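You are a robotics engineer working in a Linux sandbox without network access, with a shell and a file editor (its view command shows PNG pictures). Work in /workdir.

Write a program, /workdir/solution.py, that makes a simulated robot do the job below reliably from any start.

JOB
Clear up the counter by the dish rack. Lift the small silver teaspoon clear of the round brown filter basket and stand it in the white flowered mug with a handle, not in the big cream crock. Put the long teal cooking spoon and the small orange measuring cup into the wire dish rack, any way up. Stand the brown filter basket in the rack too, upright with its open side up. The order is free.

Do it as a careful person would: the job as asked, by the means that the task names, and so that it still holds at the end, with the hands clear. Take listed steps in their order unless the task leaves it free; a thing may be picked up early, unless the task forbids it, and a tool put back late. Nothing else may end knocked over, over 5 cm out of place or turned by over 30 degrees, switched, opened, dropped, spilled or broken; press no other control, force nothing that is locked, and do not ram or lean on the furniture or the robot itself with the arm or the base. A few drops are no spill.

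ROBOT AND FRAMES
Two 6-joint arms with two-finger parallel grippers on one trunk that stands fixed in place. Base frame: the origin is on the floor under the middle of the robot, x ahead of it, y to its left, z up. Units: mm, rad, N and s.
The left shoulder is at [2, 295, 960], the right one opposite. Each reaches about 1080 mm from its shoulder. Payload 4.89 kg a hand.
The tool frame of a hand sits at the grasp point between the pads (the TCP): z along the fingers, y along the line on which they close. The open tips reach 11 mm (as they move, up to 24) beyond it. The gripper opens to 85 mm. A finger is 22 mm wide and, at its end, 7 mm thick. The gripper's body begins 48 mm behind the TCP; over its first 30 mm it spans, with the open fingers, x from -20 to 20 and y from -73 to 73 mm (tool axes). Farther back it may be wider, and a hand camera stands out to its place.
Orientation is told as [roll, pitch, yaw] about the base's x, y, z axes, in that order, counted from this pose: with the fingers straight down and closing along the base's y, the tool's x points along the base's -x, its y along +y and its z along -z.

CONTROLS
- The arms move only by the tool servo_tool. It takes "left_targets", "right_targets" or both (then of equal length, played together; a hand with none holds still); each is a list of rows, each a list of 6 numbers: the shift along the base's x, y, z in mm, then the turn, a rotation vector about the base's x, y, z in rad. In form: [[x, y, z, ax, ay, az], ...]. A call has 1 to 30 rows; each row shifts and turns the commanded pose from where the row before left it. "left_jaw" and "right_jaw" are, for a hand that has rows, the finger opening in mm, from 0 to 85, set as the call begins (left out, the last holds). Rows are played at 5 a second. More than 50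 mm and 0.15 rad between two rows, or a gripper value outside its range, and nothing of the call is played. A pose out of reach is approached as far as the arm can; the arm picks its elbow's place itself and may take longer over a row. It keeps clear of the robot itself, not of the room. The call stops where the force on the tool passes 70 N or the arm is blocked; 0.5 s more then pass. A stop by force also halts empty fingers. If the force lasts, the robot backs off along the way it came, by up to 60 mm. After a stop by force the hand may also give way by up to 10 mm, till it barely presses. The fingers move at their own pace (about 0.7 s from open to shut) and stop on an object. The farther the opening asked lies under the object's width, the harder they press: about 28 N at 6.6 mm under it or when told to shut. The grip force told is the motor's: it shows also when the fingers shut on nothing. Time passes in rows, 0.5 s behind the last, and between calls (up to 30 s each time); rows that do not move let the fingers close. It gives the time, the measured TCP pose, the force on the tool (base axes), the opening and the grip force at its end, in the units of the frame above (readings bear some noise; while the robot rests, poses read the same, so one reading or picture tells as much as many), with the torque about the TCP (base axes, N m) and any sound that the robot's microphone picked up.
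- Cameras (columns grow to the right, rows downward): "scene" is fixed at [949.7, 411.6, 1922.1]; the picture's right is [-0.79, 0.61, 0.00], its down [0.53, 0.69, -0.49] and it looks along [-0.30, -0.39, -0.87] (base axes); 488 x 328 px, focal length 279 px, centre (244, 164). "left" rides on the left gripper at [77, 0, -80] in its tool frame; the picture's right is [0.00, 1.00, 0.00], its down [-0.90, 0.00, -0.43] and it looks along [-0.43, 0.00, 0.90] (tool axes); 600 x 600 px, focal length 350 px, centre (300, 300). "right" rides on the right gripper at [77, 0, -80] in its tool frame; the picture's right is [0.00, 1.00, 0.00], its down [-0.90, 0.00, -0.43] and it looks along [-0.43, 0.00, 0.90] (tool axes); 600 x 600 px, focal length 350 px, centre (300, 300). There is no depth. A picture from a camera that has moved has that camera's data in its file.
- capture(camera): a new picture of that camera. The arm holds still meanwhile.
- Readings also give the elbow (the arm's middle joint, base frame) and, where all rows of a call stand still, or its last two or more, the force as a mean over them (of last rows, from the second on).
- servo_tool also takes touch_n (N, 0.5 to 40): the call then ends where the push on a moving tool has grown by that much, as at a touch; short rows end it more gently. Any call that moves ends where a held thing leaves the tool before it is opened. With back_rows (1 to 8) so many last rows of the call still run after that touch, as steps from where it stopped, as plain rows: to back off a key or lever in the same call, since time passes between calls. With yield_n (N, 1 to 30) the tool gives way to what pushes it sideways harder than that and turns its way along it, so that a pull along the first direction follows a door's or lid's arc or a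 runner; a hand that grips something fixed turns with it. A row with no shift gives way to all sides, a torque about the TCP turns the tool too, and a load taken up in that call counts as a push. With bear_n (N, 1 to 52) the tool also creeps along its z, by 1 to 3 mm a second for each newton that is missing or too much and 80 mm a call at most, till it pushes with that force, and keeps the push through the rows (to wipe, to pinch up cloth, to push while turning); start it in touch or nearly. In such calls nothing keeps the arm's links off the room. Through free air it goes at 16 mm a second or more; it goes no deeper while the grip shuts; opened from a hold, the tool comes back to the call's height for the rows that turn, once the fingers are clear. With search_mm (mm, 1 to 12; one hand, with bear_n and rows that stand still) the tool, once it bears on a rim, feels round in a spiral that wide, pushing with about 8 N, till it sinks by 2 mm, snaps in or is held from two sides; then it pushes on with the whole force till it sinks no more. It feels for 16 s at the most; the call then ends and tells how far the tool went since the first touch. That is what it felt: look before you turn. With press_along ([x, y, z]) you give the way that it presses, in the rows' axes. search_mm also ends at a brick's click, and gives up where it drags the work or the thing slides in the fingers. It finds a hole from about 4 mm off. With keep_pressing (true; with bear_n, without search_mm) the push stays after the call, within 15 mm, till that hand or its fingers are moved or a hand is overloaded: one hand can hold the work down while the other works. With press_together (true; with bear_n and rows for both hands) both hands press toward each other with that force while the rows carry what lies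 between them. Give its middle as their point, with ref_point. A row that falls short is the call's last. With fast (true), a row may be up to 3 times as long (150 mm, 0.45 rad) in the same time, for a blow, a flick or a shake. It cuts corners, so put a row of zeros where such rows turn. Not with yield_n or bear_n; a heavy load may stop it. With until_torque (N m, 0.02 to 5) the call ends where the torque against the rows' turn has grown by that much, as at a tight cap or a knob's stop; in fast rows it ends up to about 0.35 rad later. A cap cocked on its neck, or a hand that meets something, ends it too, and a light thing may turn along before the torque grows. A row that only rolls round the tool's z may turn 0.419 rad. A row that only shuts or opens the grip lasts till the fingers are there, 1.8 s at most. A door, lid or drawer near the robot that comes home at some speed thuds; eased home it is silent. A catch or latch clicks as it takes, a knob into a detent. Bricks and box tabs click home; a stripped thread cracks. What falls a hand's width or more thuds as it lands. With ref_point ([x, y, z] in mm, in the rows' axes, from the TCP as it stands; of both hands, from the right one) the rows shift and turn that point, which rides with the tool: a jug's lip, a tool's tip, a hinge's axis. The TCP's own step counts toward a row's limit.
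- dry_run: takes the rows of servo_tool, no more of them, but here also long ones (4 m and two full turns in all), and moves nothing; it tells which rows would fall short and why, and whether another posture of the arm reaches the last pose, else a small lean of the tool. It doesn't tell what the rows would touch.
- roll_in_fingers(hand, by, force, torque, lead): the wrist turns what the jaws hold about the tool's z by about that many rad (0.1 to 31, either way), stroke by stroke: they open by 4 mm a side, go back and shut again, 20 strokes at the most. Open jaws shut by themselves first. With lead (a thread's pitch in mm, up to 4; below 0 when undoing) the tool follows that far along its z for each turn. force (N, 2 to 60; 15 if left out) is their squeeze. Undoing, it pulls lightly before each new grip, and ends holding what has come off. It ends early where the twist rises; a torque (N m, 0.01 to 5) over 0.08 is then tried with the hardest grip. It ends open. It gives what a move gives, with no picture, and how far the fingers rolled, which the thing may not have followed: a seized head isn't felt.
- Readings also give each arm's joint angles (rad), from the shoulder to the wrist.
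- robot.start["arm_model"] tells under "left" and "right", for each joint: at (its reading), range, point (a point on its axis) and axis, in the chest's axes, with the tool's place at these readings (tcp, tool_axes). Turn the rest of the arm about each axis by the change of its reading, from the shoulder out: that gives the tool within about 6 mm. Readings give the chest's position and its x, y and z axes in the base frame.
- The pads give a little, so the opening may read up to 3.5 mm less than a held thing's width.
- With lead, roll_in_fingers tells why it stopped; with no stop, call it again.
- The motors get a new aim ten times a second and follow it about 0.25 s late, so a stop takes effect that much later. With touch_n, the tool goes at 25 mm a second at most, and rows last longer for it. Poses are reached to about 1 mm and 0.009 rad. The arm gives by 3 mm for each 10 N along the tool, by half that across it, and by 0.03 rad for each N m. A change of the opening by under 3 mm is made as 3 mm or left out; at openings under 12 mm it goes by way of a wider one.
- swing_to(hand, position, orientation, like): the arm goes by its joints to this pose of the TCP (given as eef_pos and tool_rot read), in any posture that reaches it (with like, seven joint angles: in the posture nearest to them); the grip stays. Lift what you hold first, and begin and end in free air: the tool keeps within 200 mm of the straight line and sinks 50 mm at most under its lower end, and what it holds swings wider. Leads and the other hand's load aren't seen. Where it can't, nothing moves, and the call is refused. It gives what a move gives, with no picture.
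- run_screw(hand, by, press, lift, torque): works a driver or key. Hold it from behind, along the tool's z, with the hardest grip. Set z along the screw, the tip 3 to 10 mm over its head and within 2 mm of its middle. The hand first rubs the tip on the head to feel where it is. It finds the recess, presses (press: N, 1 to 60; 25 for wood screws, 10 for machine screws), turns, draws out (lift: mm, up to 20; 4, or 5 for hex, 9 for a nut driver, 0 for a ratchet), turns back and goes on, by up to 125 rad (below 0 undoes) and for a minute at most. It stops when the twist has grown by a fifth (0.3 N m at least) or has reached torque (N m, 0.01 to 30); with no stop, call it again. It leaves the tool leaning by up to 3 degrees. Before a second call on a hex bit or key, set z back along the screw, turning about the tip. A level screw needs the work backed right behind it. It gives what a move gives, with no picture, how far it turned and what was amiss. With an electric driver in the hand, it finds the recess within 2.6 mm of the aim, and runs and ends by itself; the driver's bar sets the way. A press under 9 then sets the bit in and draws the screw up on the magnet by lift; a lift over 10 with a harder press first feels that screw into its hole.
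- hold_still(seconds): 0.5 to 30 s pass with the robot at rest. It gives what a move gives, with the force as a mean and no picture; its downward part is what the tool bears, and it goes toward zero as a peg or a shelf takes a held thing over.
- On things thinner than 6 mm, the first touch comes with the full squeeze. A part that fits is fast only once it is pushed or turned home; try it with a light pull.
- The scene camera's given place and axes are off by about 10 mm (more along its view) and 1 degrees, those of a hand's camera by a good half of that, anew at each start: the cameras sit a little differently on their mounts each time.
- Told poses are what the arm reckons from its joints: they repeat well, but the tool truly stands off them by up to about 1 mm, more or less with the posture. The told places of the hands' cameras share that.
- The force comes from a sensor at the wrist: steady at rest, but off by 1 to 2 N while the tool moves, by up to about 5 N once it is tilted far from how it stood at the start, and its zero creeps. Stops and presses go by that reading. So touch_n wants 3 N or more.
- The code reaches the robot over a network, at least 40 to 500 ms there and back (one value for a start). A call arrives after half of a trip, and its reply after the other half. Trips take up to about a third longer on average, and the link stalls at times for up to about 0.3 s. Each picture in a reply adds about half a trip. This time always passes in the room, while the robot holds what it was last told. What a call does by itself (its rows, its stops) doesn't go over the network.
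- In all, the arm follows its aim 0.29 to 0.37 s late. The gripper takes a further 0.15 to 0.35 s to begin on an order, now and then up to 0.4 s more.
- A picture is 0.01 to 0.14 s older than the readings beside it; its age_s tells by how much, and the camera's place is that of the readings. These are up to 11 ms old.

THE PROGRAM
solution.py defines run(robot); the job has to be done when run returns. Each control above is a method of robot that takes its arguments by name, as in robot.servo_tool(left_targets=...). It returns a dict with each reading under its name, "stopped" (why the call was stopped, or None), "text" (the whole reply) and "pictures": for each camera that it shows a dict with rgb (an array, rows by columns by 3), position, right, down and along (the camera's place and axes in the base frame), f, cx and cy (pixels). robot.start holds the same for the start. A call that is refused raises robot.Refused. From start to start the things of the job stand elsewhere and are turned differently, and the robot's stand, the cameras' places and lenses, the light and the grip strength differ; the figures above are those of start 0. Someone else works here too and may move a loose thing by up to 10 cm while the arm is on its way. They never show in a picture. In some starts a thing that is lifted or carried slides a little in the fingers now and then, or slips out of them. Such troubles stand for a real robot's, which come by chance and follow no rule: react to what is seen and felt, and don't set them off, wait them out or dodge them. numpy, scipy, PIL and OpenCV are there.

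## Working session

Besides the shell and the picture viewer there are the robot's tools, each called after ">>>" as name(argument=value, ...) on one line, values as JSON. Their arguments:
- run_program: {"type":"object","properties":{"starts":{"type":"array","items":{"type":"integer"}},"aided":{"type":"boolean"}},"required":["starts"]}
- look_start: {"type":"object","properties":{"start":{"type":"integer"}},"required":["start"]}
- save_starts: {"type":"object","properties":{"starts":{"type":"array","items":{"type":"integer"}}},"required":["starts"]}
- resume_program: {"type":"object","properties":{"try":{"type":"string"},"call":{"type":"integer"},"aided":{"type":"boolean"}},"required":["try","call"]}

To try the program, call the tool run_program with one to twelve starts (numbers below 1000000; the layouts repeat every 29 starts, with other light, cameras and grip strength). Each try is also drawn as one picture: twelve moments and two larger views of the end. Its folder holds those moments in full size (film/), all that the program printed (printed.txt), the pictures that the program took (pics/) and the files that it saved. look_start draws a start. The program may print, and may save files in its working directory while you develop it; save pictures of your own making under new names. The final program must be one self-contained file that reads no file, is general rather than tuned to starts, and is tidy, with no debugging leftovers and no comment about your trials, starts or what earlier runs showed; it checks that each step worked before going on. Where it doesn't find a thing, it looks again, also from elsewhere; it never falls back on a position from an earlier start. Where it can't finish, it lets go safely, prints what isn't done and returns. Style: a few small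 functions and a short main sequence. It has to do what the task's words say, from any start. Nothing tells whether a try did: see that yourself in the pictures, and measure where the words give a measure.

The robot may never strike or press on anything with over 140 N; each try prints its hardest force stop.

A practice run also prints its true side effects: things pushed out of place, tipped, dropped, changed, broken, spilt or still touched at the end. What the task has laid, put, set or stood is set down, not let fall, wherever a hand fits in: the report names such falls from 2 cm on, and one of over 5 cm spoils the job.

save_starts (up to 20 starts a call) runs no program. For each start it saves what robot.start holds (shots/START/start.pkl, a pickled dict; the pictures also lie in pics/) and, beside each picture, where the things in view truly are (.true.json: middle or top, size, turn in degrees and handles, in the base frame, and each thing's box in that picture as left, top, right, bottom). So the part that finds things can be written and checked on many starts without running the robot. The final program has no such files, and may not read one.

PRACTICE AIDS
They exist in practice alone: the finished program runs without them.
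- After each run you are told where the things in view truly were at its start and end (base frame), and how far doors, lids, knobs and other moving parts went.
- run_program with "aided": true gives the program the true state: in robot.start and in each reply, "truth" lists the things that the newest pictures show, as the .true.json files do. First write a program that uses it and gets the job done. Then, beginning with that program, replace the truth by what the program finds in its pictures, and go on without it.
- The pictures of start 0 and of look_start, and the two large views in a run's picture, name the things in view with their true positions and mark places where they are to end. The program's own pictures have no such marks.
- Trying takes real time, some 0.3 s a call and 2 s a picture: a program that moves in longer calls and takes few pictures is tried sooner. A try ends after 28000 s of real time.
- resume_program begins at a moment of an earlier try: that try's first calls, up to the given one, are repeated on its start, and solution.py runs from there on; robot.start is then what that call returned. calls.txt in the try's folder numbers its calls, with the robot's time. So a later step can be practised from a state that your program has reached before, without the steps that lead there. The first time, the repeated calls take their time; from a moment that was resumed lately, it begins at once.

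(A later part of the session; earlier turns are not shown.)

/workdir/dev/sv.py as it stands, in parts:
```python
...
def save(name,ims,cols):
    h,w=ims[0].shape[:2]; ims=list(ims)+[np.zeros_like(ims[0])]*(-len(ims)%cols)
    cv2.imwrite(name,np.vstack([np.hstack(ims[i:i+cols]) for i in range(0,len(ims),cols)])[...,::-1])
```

```bash
cd /workdir; sed -n 600,955p solution.py
```

```text
    if load is None:
        bottom = carry(pose, hand_balls(jaw)[:, :3])[:, 2].min()
    else:  # it may swing down in the fingers
        bottom = pose[2, 3] - np.linalg.norm(load, axis=1).max() + 10
    rise, outward = max(room.height - bottom, NEAR), unit(np.cross(pose[:3, 3] - hand.base, UP))
    legs = [min(straight, rise) * UP for straight in (NEAR, 75, 105, 150)] + [-NEAR * pose[:3, 2]] * (load is None)
    tops = [tool_pose(tool_state(pose) + [-back, 0, rise, *lean * outward[:2], 0])
            for back, lean in ((0, 0), (20, 0), (55, 0), (110, 0), (0, 18), (40, 25))]
    routes = [[pose, shift(NEAR * unit(leg)) @ pose, shift(leg) @ pose, top] for leg in legs for top in tops]
    return easiest(hand, room, routes, jaw, load, limit)


# ---------------------------------------------------------------- acting

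class Hand:
    def __init__(self, robot, side):
        self.robot, self.side, self.sign = robot, side, 1 if side == "left" else -1
        self.reading = robot.start
        self.base = np.add(robot.start["chest position"], [60, 420 * self.sign, 0])
        self.park = tool_pose(np.array([480, 310 * self.sign, 1230, 0, -10, 0.0]))
        self.mount = np.zeros(6)
        self.load = None  # points of the held thing in the tool frame
        self.trail = []   # poses passed since it was taken

    @property
    def pose(self):
        pose = shift(self.reading[f"{self.side}_eef_pos"])
        pose[:3, :3] = Rotation.from_euler("xyz", self.reading[f"{self.side}_tool_rot"]).as_matrix()
        return pose @ turn(Y, 180.0)

    @property
    def width(self):
        return self.reading[f"{self.side}_width"]

    def look(self):
        return self.robot.capture(camera=self.side)["pictures"][self.side]

    def grip(self, jaw):
        self.reading = self.robot.servo_tool(**{f"{self.side}_targets": [[0] * 6], f"{self.side}_jaw": jaw})

    def move(self, *goals, step=35, **options):
        """Go through the poses, or as far as a touch if touch_n is given; gives the mm left to the last."""
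        poses = path([self.pose, *goals], step)
        turns = Rotation.from_matrix(poses[:, :3, :3])
        rows = np.c_[np.diff(poses[:, :3, 3], axis=0), (turns[1:] * turns[:-1].inv()).as_rotvec()]
        for first in range(0, len(rows), 30):
            self.reading = self.robot.servo_tool(**{f"{self.side}_targets": rows[first:first + 30].tolist()}, **options)
            stop = self.reading["stopped"]
            if self.load is not None and ("left the tool" in (stop or "") or self.width < 0.5):
                self.load = None
                raise Trouble("it slipped out of the fingers")
            if stop:
                break
        self.trail += list(poses[:np.linalg.norm(poses - self.pose, axis=(1, 2)).argmin()])
        if stop and "touch_n" not in options:
            raise Trouble(stop)
        return np.linalg.norm((self.pose - goals[-1])[:3, 3])

    def travel(self, room, goal):
        """Go to a pose in free air, by a detour if need be; gives the mm left to it."""
        detours = [shift([-back, 0, up]) for back in (0, 60, 140) for up in (0, 50)]
        routes = [[self.pose, detour @ self.pose, detour @ goal, goal] for detour in detours]
        return self.move(*easiest(self, room, routes, self.width, self.load)[1:])

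    def enter(self, room, route):
        """Go in by a way out, up to its last stretch; gives whether the way was free."""
        return self.travel(room, route[-1]) < 10 and self.move(route[2], route[1], step=8, touch_n=7) < 6

    def feel(self, goal, beyond=0):
        """Go straight to a pose or so far beyond it, but stop at a touch; gives the mm left to the pose."""
        way = unit((goal - self.pose)[:3, 3])
        return self.move(shift(beyond * way) @ goal, step=2, touch_n=4) - beyond

    def let_go(self, jaw):
        self.load = None
        self.grip(jaw)

    def withdraw(self, room):
        """Leave whatever is near and go back in front of the robot."""
        if carry(self.pose, hand_balls(self.width)[:, :3])[:, 2].min() < FREE_HEIGHT - 10:
            self.move(*way_out(self, room, self.pose, self.width, limit=np.inf)[1:], step=20)
        if np.linalg.norm(self.pose - self.park) > 10:
            self.travel(room, self.park)

    def calibrate(self):
        """Find how the camera sits on its mount; gives the views taken for that."""
        pictures = [self.robot.start["pictures"][self.side]]
        stands = np.array([[540, 0, 1250, 0, 18, 0], [540, -70, 1210, 22, -4, 60], [540, 70, 1210, -22, -4, -60],
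                           [500, 60, 1290, -6, -17, 0], [590, -60, 1220, 5, -22, 0], [620, 0, 1180, 0, -8, 0]], float)
        for extra in range(3):
            for stand in stands + rng.uniform(-10, 10, stands.shape) * extra:
                self.move(tool_pose(stand + [0, 250 * self.sign, 0, 0, 0, 0]), step=45)
                pictures.append(self.look())
            self.mount, agreeing = fit_mount(pictures)
            if agreeing > 300:
                self.move(self.park)
                return [View(picture, self.mount) for picture in pictures]
        raise Trouble(f"the {self.side} camera could not be calibrated")

    def watch(self, room, eyes, target):
        """Views of the target from the given places."""
        views = []
        for eye in eyes:
            self.travel(room, aim(eye, target))
            views.append(View(self.look(), self.mount))
        return views


def find_rack(hand):
    for _ in range(3):
        views = hand.calibrate()
        count = 20000
        states = np.c_[rng.uniform([800, -50], [1100, 320], (count, 2)), np.full(count, COUNTER),
                       rng.normal(0, 4, count), np.zeros((count, 2))]
        state, score = fit(RACK, states, views)
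        if score > MODELS[RACK].seen:
            return state
    raise Trouble("the dish rack was not found")


def look_into_mug(hand, scene):
    """Views from near by; from afar the teaspoon hardly shows in the mug."""
    rim = np.r_[scene[MUG][:2], MUG_RIM]
    eyes = rim + MUG_EYES + rng.uniform(-10, 10, MUG_EYES.shape)
    eyes[:, 0] = np.minimum(eyes[:, 0], scene[RACK][0] - 240)  # in front of the cupboard
    views = hand.watch(Room(scene), eyes, rim)
    hand.withdraw(Room(scene))
    for view in views:
        view.hidden = MUG_RIM - 40
    return views


def haunts(scene, anywhere):
    """States in which the teaspoon may have landed: on the bare counter, or also at the tray and the basket."""
    yield lying(scene[RACK], [-300, -660], [0, -230], COUNTER, 0, 250000)
    if anywhere:
        yield lying(scene[RACK], [-300, -250], [0, -140], COUNTER, 11, 150000)
    if anywhere and BASKET in scene:
        basket, rim = scene[BASKET], scene[BASKET][2] + 32.5
        yield lying(basket, -40, 40, rim, 0, 60000)
        yield leaning(basket, 43, rim, rim - 60, (0, 39), 20, 40000)
        yield leaning(basket, 47, rim + 2, COUNTER + 3, (50, 160), 20, 200000)


def find_teaspoon(hand, scene, views, former, placed):
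    """The teaspoon's state or None. It is sought across the basket, in the mug, and where new edges show."""
    seen, finds = MODELS[TEASPOON].seen, []
    if BASKET in scene and not placed:
        places = scene[BASKET][:2] + rng.uniform(-16, 16, (15000, 2))
        finds.append(fit(TEASPOON, scatter(TEASPOON, places, [scene[BASKET][2] + 32.5]), views))
        if finds[0][1] > 1.3 * seen:
            return finds[0][0]
    if MUG in scene and former:
        standing = leaning(scene[MUG], 31, MUG_RIM, MUG_FLOOR, (0, 35), 90, 100000)
        state, score = fit(TEASPOON, standing, look_into_mug(hand, scene))
        if score > seen:
            return state
    finds += [fit(TEASPOON, states, views, former) for states in haunts(scene, former and not placed)]
    return max([(None, 0.72 * seen), *finds], key=lambda found: found[1])[0]


def survey(hands, before, placed, former):
    """The states of the things. A missing thing is sought from elsewhere too, unless it was seen at its place.

    The first views that show the teaspoon are kept in former.
    """
    settled = {name: before[name] for name in placed if in_place(name, before)}
    scene, views = {RACK: before[RACK]}, []
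    for stray in (0, 35):
        for hand in hands:
            eyes, target = (np.add(points, scene[RACK][:3]) for points in SURVEY[hand.side])
            views += hand.watch(Room(scene), eyes + stray * rng.uniform([-2, -1, -1], [0, 1, 0], eyes.shape), target)
            hand.withdraw(Room(scene))
        scene[RACK], _ = fit(RACK, scene[RACK] + rng.normal(0, 15, (3000, 6)) * [1, 1, 0, 0.1, 0, 0], views)
        for name in (MUG, BASKET, CUP, SPOON, TEASPOON):
            if name not in scene:
                state = (find_teaspoon(hands[1], scene, views, former, name in placed) if name == TEASPOON else
                         find(name, scene, views))
                if state is not None:
                    scene[name] = state
        if len({**settled, **scene}) == len(MODELS):
            break
    if TEASPOON in scene and not former:
        former += views
    return {**settled, **scene}


def look_closely(hand, name, state):
    """Check that the thing is still there, if the camera sees its place; gives its offset along the closing line."""
    close, pose = View(hand.look(), hand.mount), thing_pose(state[None])
    close.hidden = (state[2] - 10) * (name == TEASPOON)  # its lower half may be inside a vessel
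    if close.sample(None, 1.0, close.pixels(carry(pose, MODELS[name].skin)))[..., -1].mean() < 0.33:
        return np.zeros(3)
    if fit(name, state[None], [close])[1] < MODELS[name].seen:
        raise Trouble("it is no longer where it was")
    aside = np.linspace(-8, 8, 33)
    offsets = aside[:, None] * hand.pose[:3, 1]
    return offsets[np.argmax(match(name, shift(offsets) @ pose, [close], blur=2.0) * (1 - np.abs(aside) / 50))]


def pick_up(move, scene, grasp):
    """Take the thing and lift it into free air; gives the grasp that the hand really has."""
    hand, name, grip, goal = move
    route = way_out(hand, Room(scene), thing_pose(scene[name]) @ grasp, grip.jaw)
    lift = way_out(hand, Room(scene, name, goal.height), route[0], grip.widths[1], load_of(name, grasp))
    hand.grip(grip.jaw)
    if not hand.enter(Room(scene), route):
        raise Trouble("something is in the way")
    nudge = shift(look_closely(hand, name, scene[name]) + UP)
    short = hand.feel(nudge @ route[0])
    if short < 18:
        hand.move(shift(-min(short, 2) * UP) @ hand.pose)  # bear lightly on what the thing lies on
        hand.grip(0)
    if not grip.widths[0] < hand.width < grip.widths[1]:
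        hand.let_go(grip.jaw)
        hand.move(*route[1:], step=20)
        raise Trouble("the fingers did not get hold of it")
    grasp = np.linalg.inv(nudge @ thing_pose(scene[name])) @ hand.pose
    hand.load, hand.trail = load_of(name, grasp), [hand.pose]
    hand.move(*shift((hand.pose - route[0])[:3, 3] * [1, 1, 0]) @ lift[1:], step=15)
    return grasp


def check_hold(move, other, scene, grasp):
    """With the other hand's camera, see where the mug stands and how a spoon sits in the fingers (None: unseen)."""
    hand, name, grip, goal = move
    target = np.r_[(hand.pose[:2, 3] + goal.middle[:2]) / 2, FREE_HEIGHT]
    eyes = target + np.array([[-290, 260, 150], [-210, 400, 200]]) * [1, other.sign, 1] + rng.uniform(-15, 15, (2, 3))
    views = other.watch(Room(scene, without=name), eyes, target)
    if name == TEASPOON:
        mug = find(MUG, scene, views)
        if mug is None:
            raise Trouble("the mug is no longer where it was")
        if np.linalg.norm((mug - scene[MUG])[:2]) > 8:
            scene[MUG], goal.middle[:2] = mug, mug[:2]
    count = 40000
    rolls = rng.choice([0.0, 90, -90], count) * (hand.width < grip.widths[0])  # a flat part can flip onto its faces
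    swings, pinch = rng.normal(0, rng.choice([12, 60], count)), shift(grip.depth * UP)
    slides = shift(rng.normal(0, [3, 0, 3], (count, 3)))
    grasps = turn(UP, rolls) @ grasp @ pinch @ slides @ turn(Y, swings) @ np.linalg.inv(pinch)
    poses = hand.pose @ np.linalg.inv(grasps)
    scores = in_parts(lambda part: match(name, part, views), poses) * (1 - np.abs(swings) / 300)
    return grasps[scores.argmax()] if scores.max() > 0.45 * MODELS[name].seen else None


def hover(move, other, scene, grasp):
    """Hold a spoon over its place until it is seen to sit in the fingers as reckoned; gives that grasp."""
    hand, name = move.hand, move.name
    for _ in range(5):
        room = Room(scene, name)
        hand.travel(room, way_out(hand, room, plan_place(move, room, grasp), move.grip.jaw, hand.load)[-1])
        seen = check_hold(move, other, scene, grasp)
        if seen is not None:
            moved = np.linalg.norm((np.linalg.inv(seen) - np.linalg.inv(grasp))[:3, 3])
            grasp, hand.load = seen, load_of(name, seen)
            if moved < 15:
                return grasp
    raise Trouble("it is not seen to sit still in the fingers")


def set_down(move, room, grasp):
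    """Lower the held thing until it rests at its goal and let go, unless it meets something too early."""
    hand, jaw, place = move.hand, move.grip.jaw, plan_place(move, room, grasp)
    if not move.goal.height:  # it comes in low, so that it can't fall far
        place = shift(-30 * UP) @ place
    route = way_out(hand, room, place, jaw, hand.load)
    rests = hand.enter(room, route) and hand.feel(place, beyond=40) < 25
    if rests:
        hand.let_go(jaw)
    hand.move(*[pose for pose in route[1:-1] if pose[2, 3] > hand.pose[2, 3]], route[-1], step=20)
    return rests


def put_back(hand, jaw):
    """Carry the held thing back the way it came, and let go where it rests."""
    hand.move(*hand.trail[:0:-1], shift(10 * UP) @ hand.trail[0], step=6, touch_n=12)
    hand.feel(shift((COUNTER - hand.pose[2, 3]) * UP) @ hand.pose)
    hand.let_go(jaw)


def put_away(hands, name, scene):
    """Move one thing, or put it back if that fails on the way; gives whether it is now at its place."""
    move, grasp = plan_move(hands, name, scene)
    hand = move.hand
    try:
        grasp = pick_up(move, scene, grasp)
        for _ in range(3):
            if name in (SPOON, TEASPOON) and move.goal.final:
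                grasp = hover(move, hands[hand is hands[0]], scene, grasp)
            if set_down(move, Room(scene, name, move.goal.height), grasp):
                return move.goal.final
        raise Trouble("something is in the way")
    finally:
        if hand.load is not None:
            put_back(hand, move.grip.jaw)


def hindrance(name, scene):
    """Why the thing can't be put away now, if it can't."""
    missing = [needed for needed in (name, MUG)[:1 + (name == TEASPOON)] if needed not in scene]
    if missing:
        return f"the {missing[0]} was not found"
    if name == BASKET and TEASPOON in scene:
        offset = (scene[TEASPOON] - scene[BASKET])[:3]
        if np.hypot(*offset[:2]) < 50 and offset[2] > -20:
            return "the teaspoon is still on it"
    return None


def in_place(name, scene):
    if name not in scene or (name == TEASPOON and MUG not in scene):
        return False
    pose = thing_pose(scene[name])
    points = carry(pose, MODELS[name].skin)
    if name == TEASPOON:
        tip = points[points[:, 2].argmin()]
        return np.linalg.norm((tip - scene[MUG][:3])[:2]) < 40 and tip[2] < MUG_FLOOR + 25 and abs(pose[2, 2]) > 0.6
    x, y, z = carry(np.linalg.inv(thing_pose(scene[RACK])), points).T
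    inside = np.abs(x).max() < 205 and np.abs(y).max() < 150 and z.min() < 30 and z.mean() < 70
    return inside and (name != BASKET or pose[2, 2] > 0.96)


def attempt(hands, name, scene, placed):
    """Try once to move the thing, note in placed whether it was set down at its place, and bring the hands back."""
    placed.discard(name)
    try:
        if put_away(hands, name, scene):
            placed.add(name)
    except Trouble as trouble:
        print(f"{name}: {trouble}")
    for hand in hands:
        hand.withdraw(Room(scene, without=name))


def run(robot):
    hands = [Hand(robot, "left"), Hand(robot, "right")]
    todo, placed, tries, former = list(JOB), set(), dict.fromkeys(JOB, 0), []
    try:
        scene = {RACK: find_rack(hands[0])}
        hands[1].calibrate()
        while True:
            scene = survey(hands, scene, placed, former)
            todo = [name for name in JOB if name not in placed or not in_place(name, scene)]
            choices = [name for name in todo if tries[name] < TRIES]
            if not choices:
                break
            name = min(choices, key=lambda name: (bool(hindrance(name, scene)), tries[name] // 4))
            if reason := hindrance(name, scene):
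                tries[name] += 4
                print(f"{name}: {reason}")
            else:
                tries[name] += 1
                attempt(hands, name, scene, placed)
    except (Trouble, robot.Refused) as trouble:
        print(f"stopped: {trouble}")
    print("not done: " + ", ".join(todo) if todo else "done")
```

```bash
cd /workdir; python3 -c "
from PIL import Image, ImageDraw
d='runs/050_start295/pics/'
names=['303_right','310_left','312_left','337_right','339_right','341_right']
im=Image.new('RGB',(1800,1200))
for i,n in enumerate(names):
    p=Image.open(d+n+'.png').convert('RGB'); ImageDraw.Draw(p).text((5,5),n,fill='yellow'); im.paste(p,(i%3*600,i//3*600))
im.save('dev/look295.png')
a=Image.open('runs/050_start299/film/11_1840s.png'); b=Image.open('runs/050_start295/film/11_1271s.png'); print(a.size,b.size)
im=Image.new('RGB',(a.width*2*2,a.height*2)); im.paste(a.resize((a.width*2,a.height*2),Image.LANCZOS),(0,0)); im.paste(b.resize((a.width*2,a.height*2),Image.LANCZOS),(a.width*2,0)); im.save('dev/ends.png')
"
```

```text
(640, 400) (640, 400)
```

View /workdir/dev/look295.png

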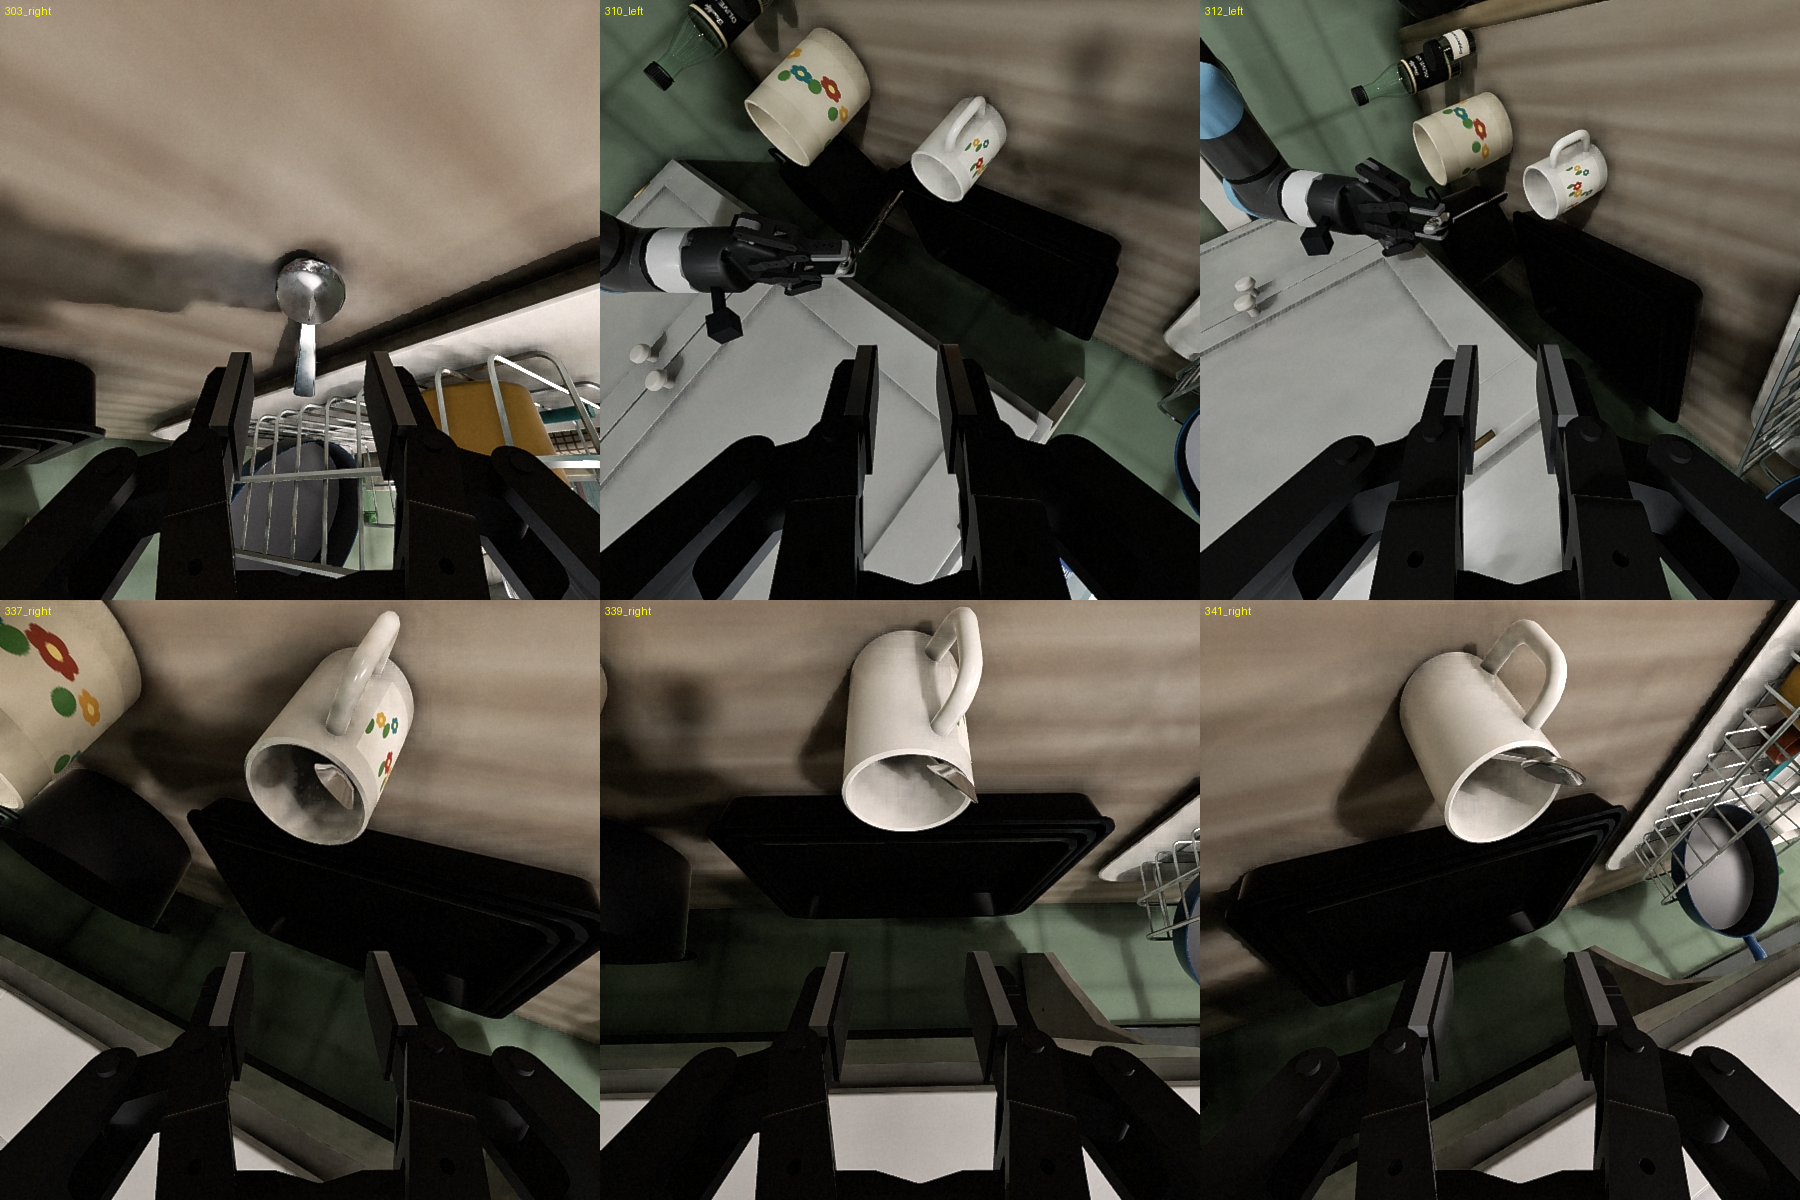

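View /workdir/dev/ends.png

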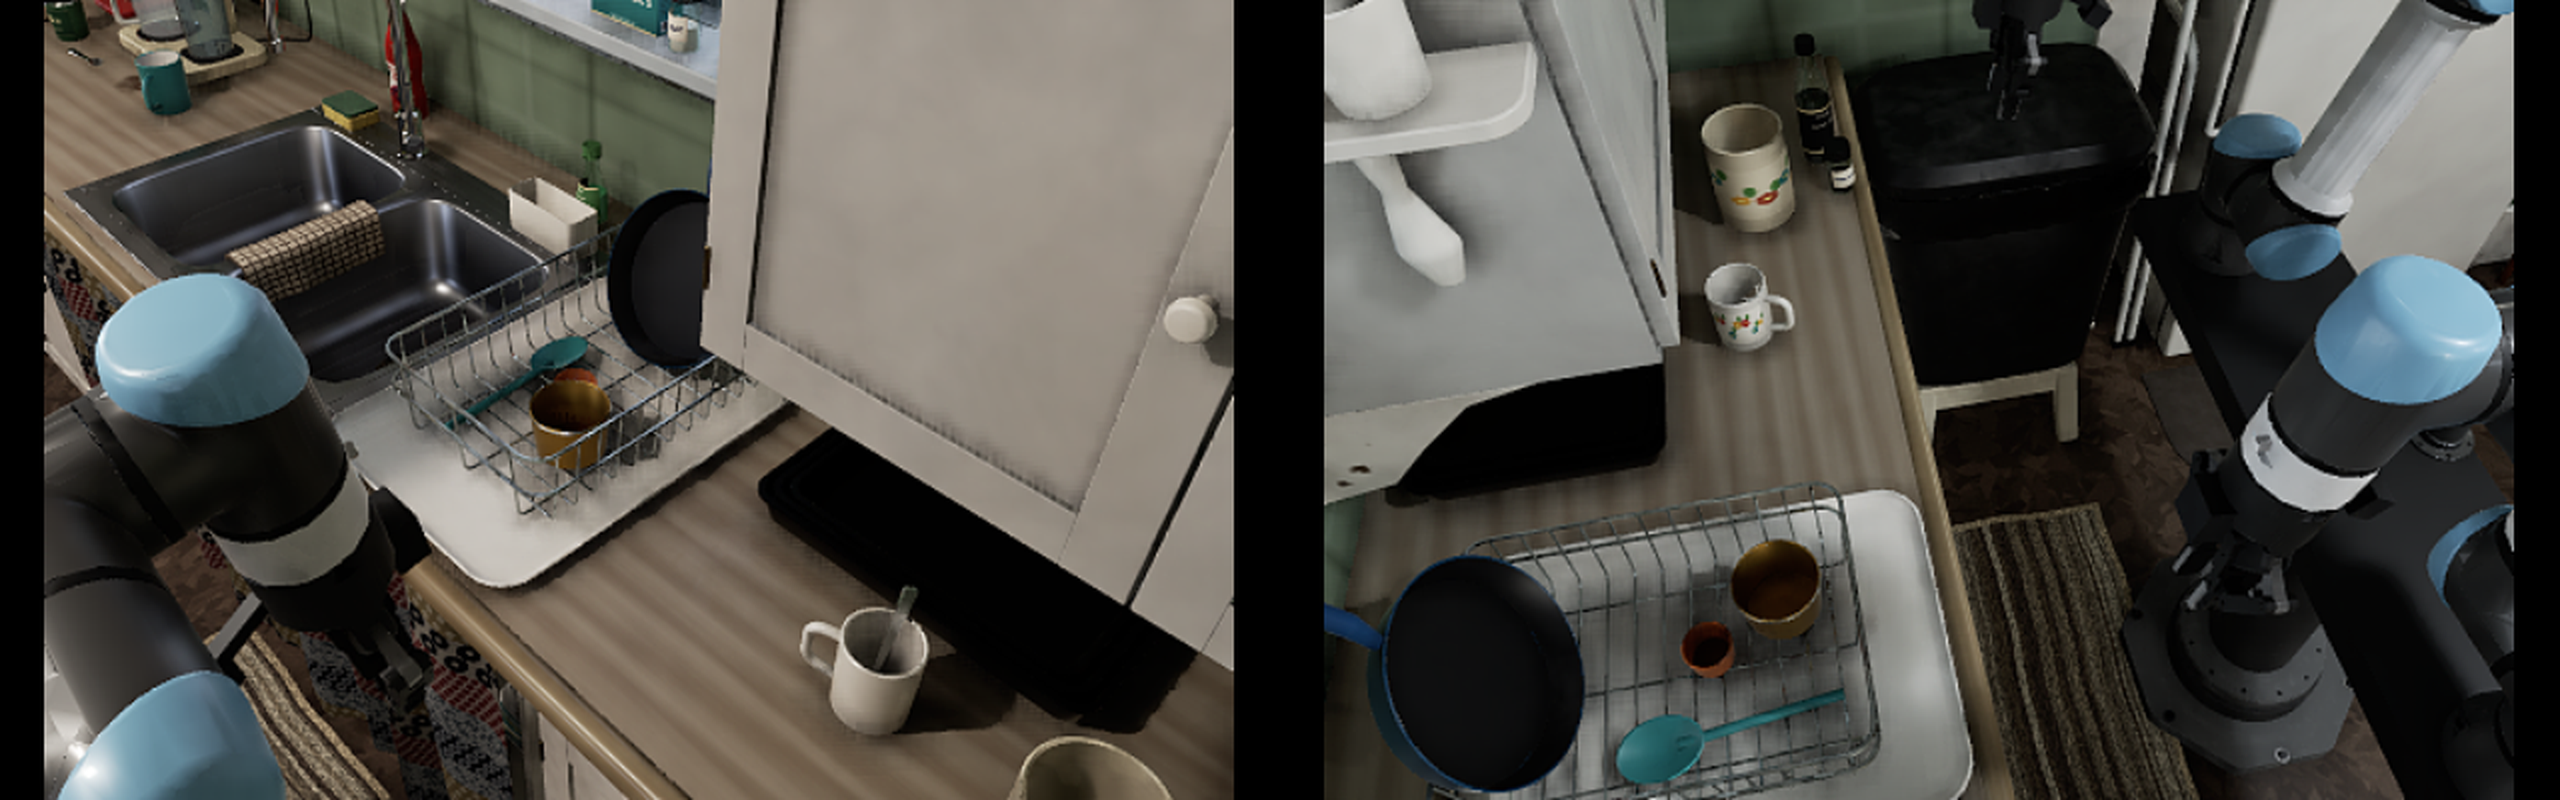

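```bash
cd /workdir; ls -t dev | head -40; cat dev/build.sh; sed -n 1,330p solution.py
```

```text
ends.png
look295.png
main_v14.py
main.py
belief.py
tail.py
hold2.py
hold.py
main_v13.py
drop_spoon.py
why.py
shallow.py
main_v12.py
main_v11.py
tl.sh
mv4.py
sv.py
drop.py
df.py
flat.py
main_v10.py
mv3.py
mv2.py
mv.py
mugviews.py
plain.py
main_v9.py
shake.py
main_v8.py
hs2.py
hs.py
main_v7.py
shorts.py
nudge3.py
nudge2.py
nudge.py
last.py
main_v6.py
mem.py
main_v5.py
#!/bin/bash
cd /workdir; cat dev/main.py dev/tail.py "$@" > solution.py
"""Clear the counter: teaspoon into the mug; cooking spoon, cup and filter basket into the dish rack.

The hand cameras are calibrated from a few views, and shape models are fitted to their pictures.
Grips and places are chosen for clearance and reach, and things are set down by touch.
Lengths are in mm and angles in degrees; poses are 4 x 4 matrices in the base frame.
"""
import functools
import itertools
from collections import namedtuple

import cv2
import numpy as np
from scipy.optimize import least_squares
from scipy.spatial import cKDTree
from scipy.spatial.transform import Rotation

SPOON, CUP, TEASPOON, BASKET, MUG, RACK = (
    "cooking spoon", "measuring cup", "teaspoon", "filter basket", "mug", "dish rack")
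JOB = (CUP, SPOON, TEASPOON, BASKET)
TRIES = 12

COUNTER, RACK_FLOOR, MUG_FLOOR, MUG_RIM = 900.0, 912.0, 909.0, 995.0
FREE_HEIGHT = 1050.0                    # above the rack's rail and all that stands on the counter
COUNTER_EDGE = -325.0                   # from the middle of the rack
NEAR = 45.0                             # the last stretch to a thing or a place is straight and slow
CAMERA = np.array([77.0, 0.0, -80.0])   # in the tool frame
CLEAR_ROWS = 345                        # the fingers hide the picture below this row
IMPOSSIBLE = 100.0                      # strain of a pose that collides or is out of reach
X, Y, UP = np.eye(3)

# Boxes to keep clear of (lowest and highest corner), from the middle of the rack's foot.
BOXES = np.array([
    [[-204, -148, 0], [-197, 148, 121]], [[-204, -148, 0], [204, -141, 121]],       # rack walls
    [[-204, 141, 0], [204, 148, 121]], [[-204, -148, 0], [204, -124, 24]],
    [[-204, 124, 0], [204, 148, 24]], [[98, -125, 0], [260, 125, 230]],             # pan
    [[-295, -182, 0], [-287, 182, 16]], [[-295, -182, 0], [235, -174, 16]],         # drain tray's rim
    [[-67, -1200, 251], [400, -236, 900]], [[-100, -1200, 400], [0, -236, 500]],    # cupboard, knobs
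    [[-45, -236, 410], [400, -160, 700]], [[15, -650, 0], [400, -260, 50]],         # shelf, baking tray
    [[-325, -1200, 0], [400, -668, 155]],                                           # crock's corner
], float)

# Where the cameras survey the rack and the counter from, and what they aim at, in the same frame.
SURVEY = {"left": ([[-300, 140, 350], [-260, 30, 350], [-350, -100, 350]], [-135, -10, 20]),
          "right": ([[-350, -290, 350], [-290, -450, 390], [-330, -600, 350]], [-175, -430, 30])}
MUG_EYES = np.array([[-140, 100, 135], [-170, 0, 135], [-140, -100, 135]])  # from the middle of its rim

rng = np.random.default_rng(0)


class Trouble(Exception):
    """A step did not work."""


# ---------------------------------------------------------------- geometry

def unit(v):
    return v / np.maximum(np.linalg.norm(v, axis=-1, keepdims=True), 1e-9)


def shift(offset):
    offset = np.asarray(offset, float)
    pose = np.tile(np.eye(4), offset.shape[:-1] + (1, 1))
    pose[..., :3, 3] = offset
    return pose


def turn(axis, degrees):
    vector = np.radians(degrees)[..., None] * axis
    pose = shift(0 * vector)
    pose[..., :3, :3] = Rotation.from_rotvec(vector.reshape(-1, 3)).as_matrix().reshape(pose[..., :3, :3].shape)
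    return pose


def carry(pose, points):
    return points @ np.swapaxes(pose[..., :3, :3], -1, -2) + pose[..., None, :3, 3]


def thing_pose(state):
    """Pose of a thing from its x, y, z, heading, tilt and spin about its own axis."""
    return shift(state[..., :3]) @ turn(UP, state[..., 3]) @ turn(Y, state[..., 4]) @ turn(UP, state[..., 5])


def tool_pose(state):
    """Pose of a tool from its x, y, z, lean about x and y, and yaw; all zero points straight down."""
    return shift(state[..., :3]) @ turn(state[..., 3:] * [1, 1, 0], 1.0) @ turn(UP, state[..., 5]) @ turn(Y, 180.0)


def tool_state(pose):
    axis = unit(np.cross(-UP, pose[..., :3, 2]))
    lean = np.degrees(np.arccos(np.clip(-pose[..., 2, 2], -1, 1)))
    level = turn(axis, -lean) @ pose
    yaw = np.degrees(np.arctan2(-level[..., 0, 1], level[..., 1, 1]))
    return np.concatenate([pose[..., :3, 3], axis[..., :2] * lean[..., None], yaw[..., None]], -1)


def path(poses, step):
    """Tool poses along straight legs; the wrist never turns the way round that meets its stop."""
    states = tool_state(np.array(poses))
    legs = [np.linspace(a, b, 2 + int(max(np.linalg.norm((b - a)[:3]) / step, np.linalg.norm((b - a)[3:]) / 7)))[1:]
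            for a, b in zip(states, states[1:])]
    return tool_pose(np.vstack([states[:1], *legs]))


def aim(eye, target):
    """Tool pose that has the camera at eye and the target in the clear part of its picture."""
    way = unit(target - eye)
    lean = turn(unit(np.cross(-UP, way)), np.degrees(np.arccos(-way[2])))
    return shift(eye) @ lean @ turn(Y, 189.0) @ shift(-CAMERA)


def climb(score, states, steps, spread, finest, brood=40):
    """Improve states side by side by ever smaller random steps; gives the better ones, the best first."""
    while spread > finest:
        shape = (len(states), brood, len(steps))
        tries = states[:, None] + spread * steps * rng.normal(size=shape) * rng.random(shape) ** 2
        tries[:, 0] = states
        scores = score(tries.reshape(-1, len(steps))).reshape(shape[:2])
        keep = np.argsort(-scores.max(axis=1))[:max(6, int(0.9 * len(states)))]
        states, spread = tries[keep, scores.argmax(axis=1)[keep]], 0.88 * spread
    return states


def in_parts(score, states):
    """Scores of many states, reckoned a part at a time to save memory."""
    return np.concatenate([score(part) for part in np.array_split(states, 1 + len(states) // 2000)])


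def best_few(score, states, count):
    return states[np.argsort(-in_parts(score, states))[:count]]


# ---------------------------------------------------------------- models (z is a thing's axis)

def dashes(corners, step):
    """Middles and directions of short pieces of a polyline."""
    far = np.r_[0, np.cumsum(np.linalg.norm(np.diff(corners, axis=0), axis=1))]
    at = np.linspace(0, far[-1], 2 + int(far[-1] / step))
    dots = np.stack([np.interp(at, far, c) for c in np.transpose(corners)], 1)
    return np.stack([(dots[1:] + dots[:-1]) / 2, unit(np.diff(dots, axis=0))], 1)


def arc(radius, z, step, start=-180, end=180):
    angle = np.radians(np.linspace(start, end, 60))
    return dashes(np.c_[radius * np.cos(angle), radius * np.sin(angle), np.full(60, z)], step)


def shell(top, foot, height):
    """Points on the wall of a round, open thing."""
    parts = np.linspace(0, 1, int(height / 4))
    return np.vstack([arc(foot + (top - foot) * part - 1, (part - 0.5) * height, 4) for part in parts])[:, 0]


def vessel(top, foot, height):
    """Outlines of a round, open thing as seen from +x, from above and from below; and its skin."""
    z, step = height / 2, top / 6
    sides = [dashes([[top / 9, side * top, z], [foot / 9, side * foot, -z]], step) for side in (-0.99, 0.99)]
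    above = [*sides, arc(top, z, step), arc(top - 3, z, 2 * step), arc(foot, -z, step, -80, 80)]
    below = [*sides, arc(top, z, step, -100, 100), arc(foot, -z, step)]
    floor = [arc(radius, -z, 4)[:, 0] for radius in np.arange(2, foot - 2, 4)]
    return [np.vstack(above), np.vstack(below)], np.vstack([*floor, shell(top, foot, height)])


def spoon(length, bowl, breadth, neck, end, rise):
    """Outline and skin of a spoon; read backwards, the outline is its own mirror image."""
    top, throat, angle = length / 2, bowl - length / 2, np.linspace(0, np.pi, 30)
    dish = np.c_[0 * angle + rise, breadth / 2 * np.sin(angle), throat - bowl / 2 * (1 - np.cos(angle))]
    half = np.vstack([dashes([[0, 0, top], [0, end, top], [0, neck, throat]], length / 40), dashes(dish, length / 30)])
    half = np.repeat(half, 1 + 2 * (np.abs(half[:, 0, 2]) > 0.93 * top), axis=0)  # the ends tell it from a long bar
    outline = np.vstack([half, half[::-1] * [1, -1, 1]])
    return [outline], np.vstack([outline[:, 0] * [1, part, 1] for part in (0.9, 0.4)])


def mug():
    handle = np.array([[38, 0, 32], [66, 0, 32], [74, 0, 15], [72, 0, -10], [58, 0, -26], [38, 0, -28]])
    sides = np.vstack([dashes(handle + 6 * side * Y, 7) for side in (-1, 1)])
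    outline = np.vstack([arc(39.5, 47.5, 8), arc(36.5, 47.5, 10), arc(36, -47.5, 12), sides])
    return [outline], np.vstack([shell(39.5, 36, 95), sides[:, 0]])


def rack():
    side = np.array([[200, 145, 0], [-175, 145, 0], [-193, 138, 0], [-200, 120, 0]])
    rail = np.vstack([side, side[::-1] * [1, -1, 1]])
    wires = [dashes([[x, -110, 12], [x, 110, 12]], 45) for x in range(-168, 60, 30)]
    tray = dashes([[-100, 184, 15], [-289, 184, 15], [-289, -184, 15], [-100, -184, 15]], 25)
    outline = np.vstack([dashes(rail + 118 * UP, 14), dashes(rail + 68 * UP, 20), *wires, tray])
    return [outline], outline[:, 0]


# colour: ranges of hue and saturation; rests: tilts at which it lies still;
# steps: how freely a fit changes each part of its state; seen: the match from which it counts as found
Model = namedtuple("Model", "outlines skin colour rests steps seen")
MODELS = {
    SPOON: Model(*spoon(236, 87, 64, 6, 6, 4), (160, 205, 0.35, 1), [90], [1, 1, 1, 0.6, 0.6, 2], 0.4),
    CUP: Model(*vessel(26.5, 23, 35), (-10, 25, 0.58, 1), [0, 85, 180], [1, 1, 1, 6, 3, 0], 0.4),
    TEASPOON: Model(*spoon(135, 43, 28, 3.2, 7, 5), None, [90], [0.5, 0.5, 0.4, 0.5, 0.3, 0.8], 0.22),
    BASKET: Model(*vessel(48, 41, 65), (22, 50, 0.55, 1), [0, 85, 180], [1, 1, 1, 4, 2, 0], 0.38),
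    MUG: Model(*mug(), (-60, 300, 0, 0.22), [0], [1, 1, 0, 4, 0, 0], 0.45),
    RACK: Model(*rack(), None, [0], [1, 1, 0, 0.3, 0, 0], 0.25),
}

# The pads meet the thing at place, depth beyond the TCP. They close across its axis or, twisted, along it.
# jaw: the opening to come with; widths: between which a good hold reads
Grip = namedtuple("Grip", "place twist depth jaw widths")
GRIPS = {
    SPOON: [Grip([0, 0, -15], 0, 11, 21, (8, 17)), Grip([0, 0, -75], 0, 5, 76, (54, 68))],
    CUP: [Grip([0, 0, 0], 0, 13, 76, (40, 58))],
    TEASPOON: [Grip([0, 0, 63], 0, 12, 26, (9, 17)), Grip([0, 0, 42], 0, 12, 26, (9, 17)),
               Grip([0, 0, -46], 0, 12, 42, (24, 32))],
    BASKET: [Grip([0, 45, 27], 0, 0, 30, (1, 14)), Grip([0, 30, 0], -90, 8, 85, (56, 70))],
}
SPOTS = {SPOON: [-50, 80], CUP: [-30, -10], BASKET: [-120, -60]}  # in the rack, leaving room for each other

# A thing may be set down in any state within leeway of middle (whose z is the floor), best near spot.
# It is carried there above the given height. A move aside, to be gripped better from there, is not final.
Goal = namedtuple("Goal", "middle leeway spot height final", defaults=(None, FREE_HEIGHT, False))
Move = namedtuple("Move", "hand name grip goal")


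# ---------------------------------------------------------------- seeing

class View:
    """A hand camera's picture, corrected for the error of the camera's mount."""

    def __init__(self, picture, mount):
        axes = Rotation.from_matrix(np.c_[picture["right"], picture["down"], picture["along"]])
        self.eye = picture["position"] + axes.apply(mount[:3])
        self.axes = (axes * Rotation.from_rotvec(mount[3:], degrees=True)).as_matrix()
        self.focal, self.centre = picture["f"], complex(picture["cx"] - 0.5, picture["cy"] - 0.5)
        self.rgb = picture["rgb"][:CLEAR_ROWS]
        self.hidden = 0  # outlines below this height don't count

    def pixels(self, points):
        """Where points show, as column + 1j * row."""
        p = (points - np.float32(self.eye)) @ np.float32(self.axes)
        return self.centre + self.focal * (p[..., 0] + 1j * p[..., 1]) / np.maximum(p[..., 2], 1)

    def rays(self, pixels):
        p = (pixels - self.centre) / self.focal
        return unit(np.c_[p.real, p.imag, np.ones(len(p))] @ self.axes.T)

    @functools.lru_cache(maxsize=30)
    def layer(self, colour, blur):
        """The blurred map of a colour (None: of edges); the last channel is 1 inside the picture."""
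        image = cv2.GaussianBlur(np.float32(self.rgb) / 255, (0, 0), 0.8)
        maps = np.dstack([colour_map(image, colour) if colour else edge_map(image), np.ones(image.shape[:2])])
        return cv2.GaussianBlur(np.float32(maps), (0, 0), blur)

    def sample(self, colour, blur, pixels):
        return cv2.remap(self.layer(colour, blur), np.float32(pixels.real), np.float32(pixels.imag), cv2.INTER_LINEAR)


def edge_map(image):
    """Strength and doubled direction of the edges."""
    slope = cv2.Sobel(image, -1, 1, 0, scale=1 / 8) + 1j * cv2.Sobel(image, -1, 0, 1, scale=1 / 8)
    square = (slope ** 2).mean(axis=2)
    square /= np.abs(square) + 0.02 ** 2
    return np.dstack([square.real, square.imag])


def colour_map(image, colour):
    hue, saturation, value = cv2.split(cv2.cvtColor(image, cv2.COLOR_RGB2HSV))
    inside = ((hue - colour[0]) % 360 <= colour[1] - colour[0]) & (saturation >= colour[2]) & (saturation <= colour[3])
    return np.where(value < 0.15, 0.3, inside)


def some(points, count):
    return np.float32(points[np.linspace(0, len(points) - 1, count).round().astype(int)])


def outline_from(eye, name, poses, count):
    """Points of the thing's outline as it shows to an eye, and points a little further along it."""
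    outline, *below = (some(outline, count) for outline in MODELS[name].outlines)
    if below:
        x, y, z = np.einsum("ni,nij->jn", eye - poses[:, :3, 3], poses[:, :3, :3])
        poses = poses @ np.float32(turn(UP, np.degrees(np.arctan2(y, x))))
        outline = np.where(z[:, None, None, None] > 0, outline, below[0])
    return carry(poses, outline[..., 0, :]), carry(poses, outline.sum(axis=-2))


def match(name, poses, views, blur=1.0, count=120):
    """How well the pictures show the thing's outline and colour at each pose, from 0 to 1."""
    model, poses = MODELS[name], np.float32(poses)
    body = carry(poses, some(model.skin, count))
    edges = colours = 0
    for view in views:
        points, ahead = outline_from(view.eye, name, poses, count)
        at = view.pixels(points)
        way = np.exp(2j * np.angle(view.pixels(ahead) - at))
        edge = view.sample(None, blur, at) * (points[..., 2:] > view.hidden)
        along, weight = -edge[..., 0] * way.real - edge[..., 1] * way.imag, 1
        if name == TEASPOON:  # it is thin and has no colour: both sides must show, and near, square views count most
            sight, along = poses[:, :3, 3] - view.eye, np.minimum(along, along[:, ::-1])
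            weight = 650 * np.abs(np.sum(sight * poses[:, :3, 0], -1)) / np.sum(sight ** 2, -1)
        edges += weight * np.stack([along, edge[..., 2]]).mean(axis=2)
        if model.colour:
            colours += view.sample(model.colour, blur, view.pixels(body)).mean(axis=1).T
    parts = [edges, colours] if model.colour else [edges]
    return np.prod([np.maximum(total, 0) / np.maximum(seen, min(2, 0.5 * len(views)))
                    for total, seen in parts], axis=0) ** (1 / len(parts))


def fit(name, states, views, former=()):
    """The state in the range of those given that the views show best and former views don't, and its match."""
    def score(blur, count):
        def gain(tries):
            poses = thing_pose(np.clip(tries, low, high))
            return match(name, poses, views, blur, count) - (match(name, poses, former, blur, count) if former else 0)
        return gain
    steps, coarse = np.array(MODELS[name].steps), 1.5 if name == TEASPOON else 3.0
    margin = steps * [10, 10, 10, 10, 10, 0]
    low, high = states.min(axis=0) - margin, states.max(axis=0) + margin
    states = best_few(score(coarse, 120), best_few(score(coarse + 1, 28), states, 1000), 60)
    states = climb(score(coarse, 40), states, steps, 8 * coarse, 3)
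    state = np.clip(climb(score(1.0, 120), np.clip(states, low, high), steps, 8, 0.5)[0], low, high)
    return state, score(1.0, 120)(state[None])[0]


def lowest(name, states):
    """How far the thing reaches below its middle."""
    return -(thing_pose(states)[..., 2, :3] @ MODELS[name].skin[::7].T).min(axis=-1)


def scatter(name, places, floors):
    """States of the thing at these places, turned at random, resting on one of the floors."""
    count, tilts = len(places), [*MODELS[name].rests] * 12 + [*range(0, 180, 15)] * (name not in (MUG, TEASPOON))
    states = np.c_[places, rng.choice(floors, count), rng.uniform(-180, 180, count),
                   rng.choice(tilts, count), np.full(count, 180)]
    states[:, 2] += lowest(name, states)
    return states
```

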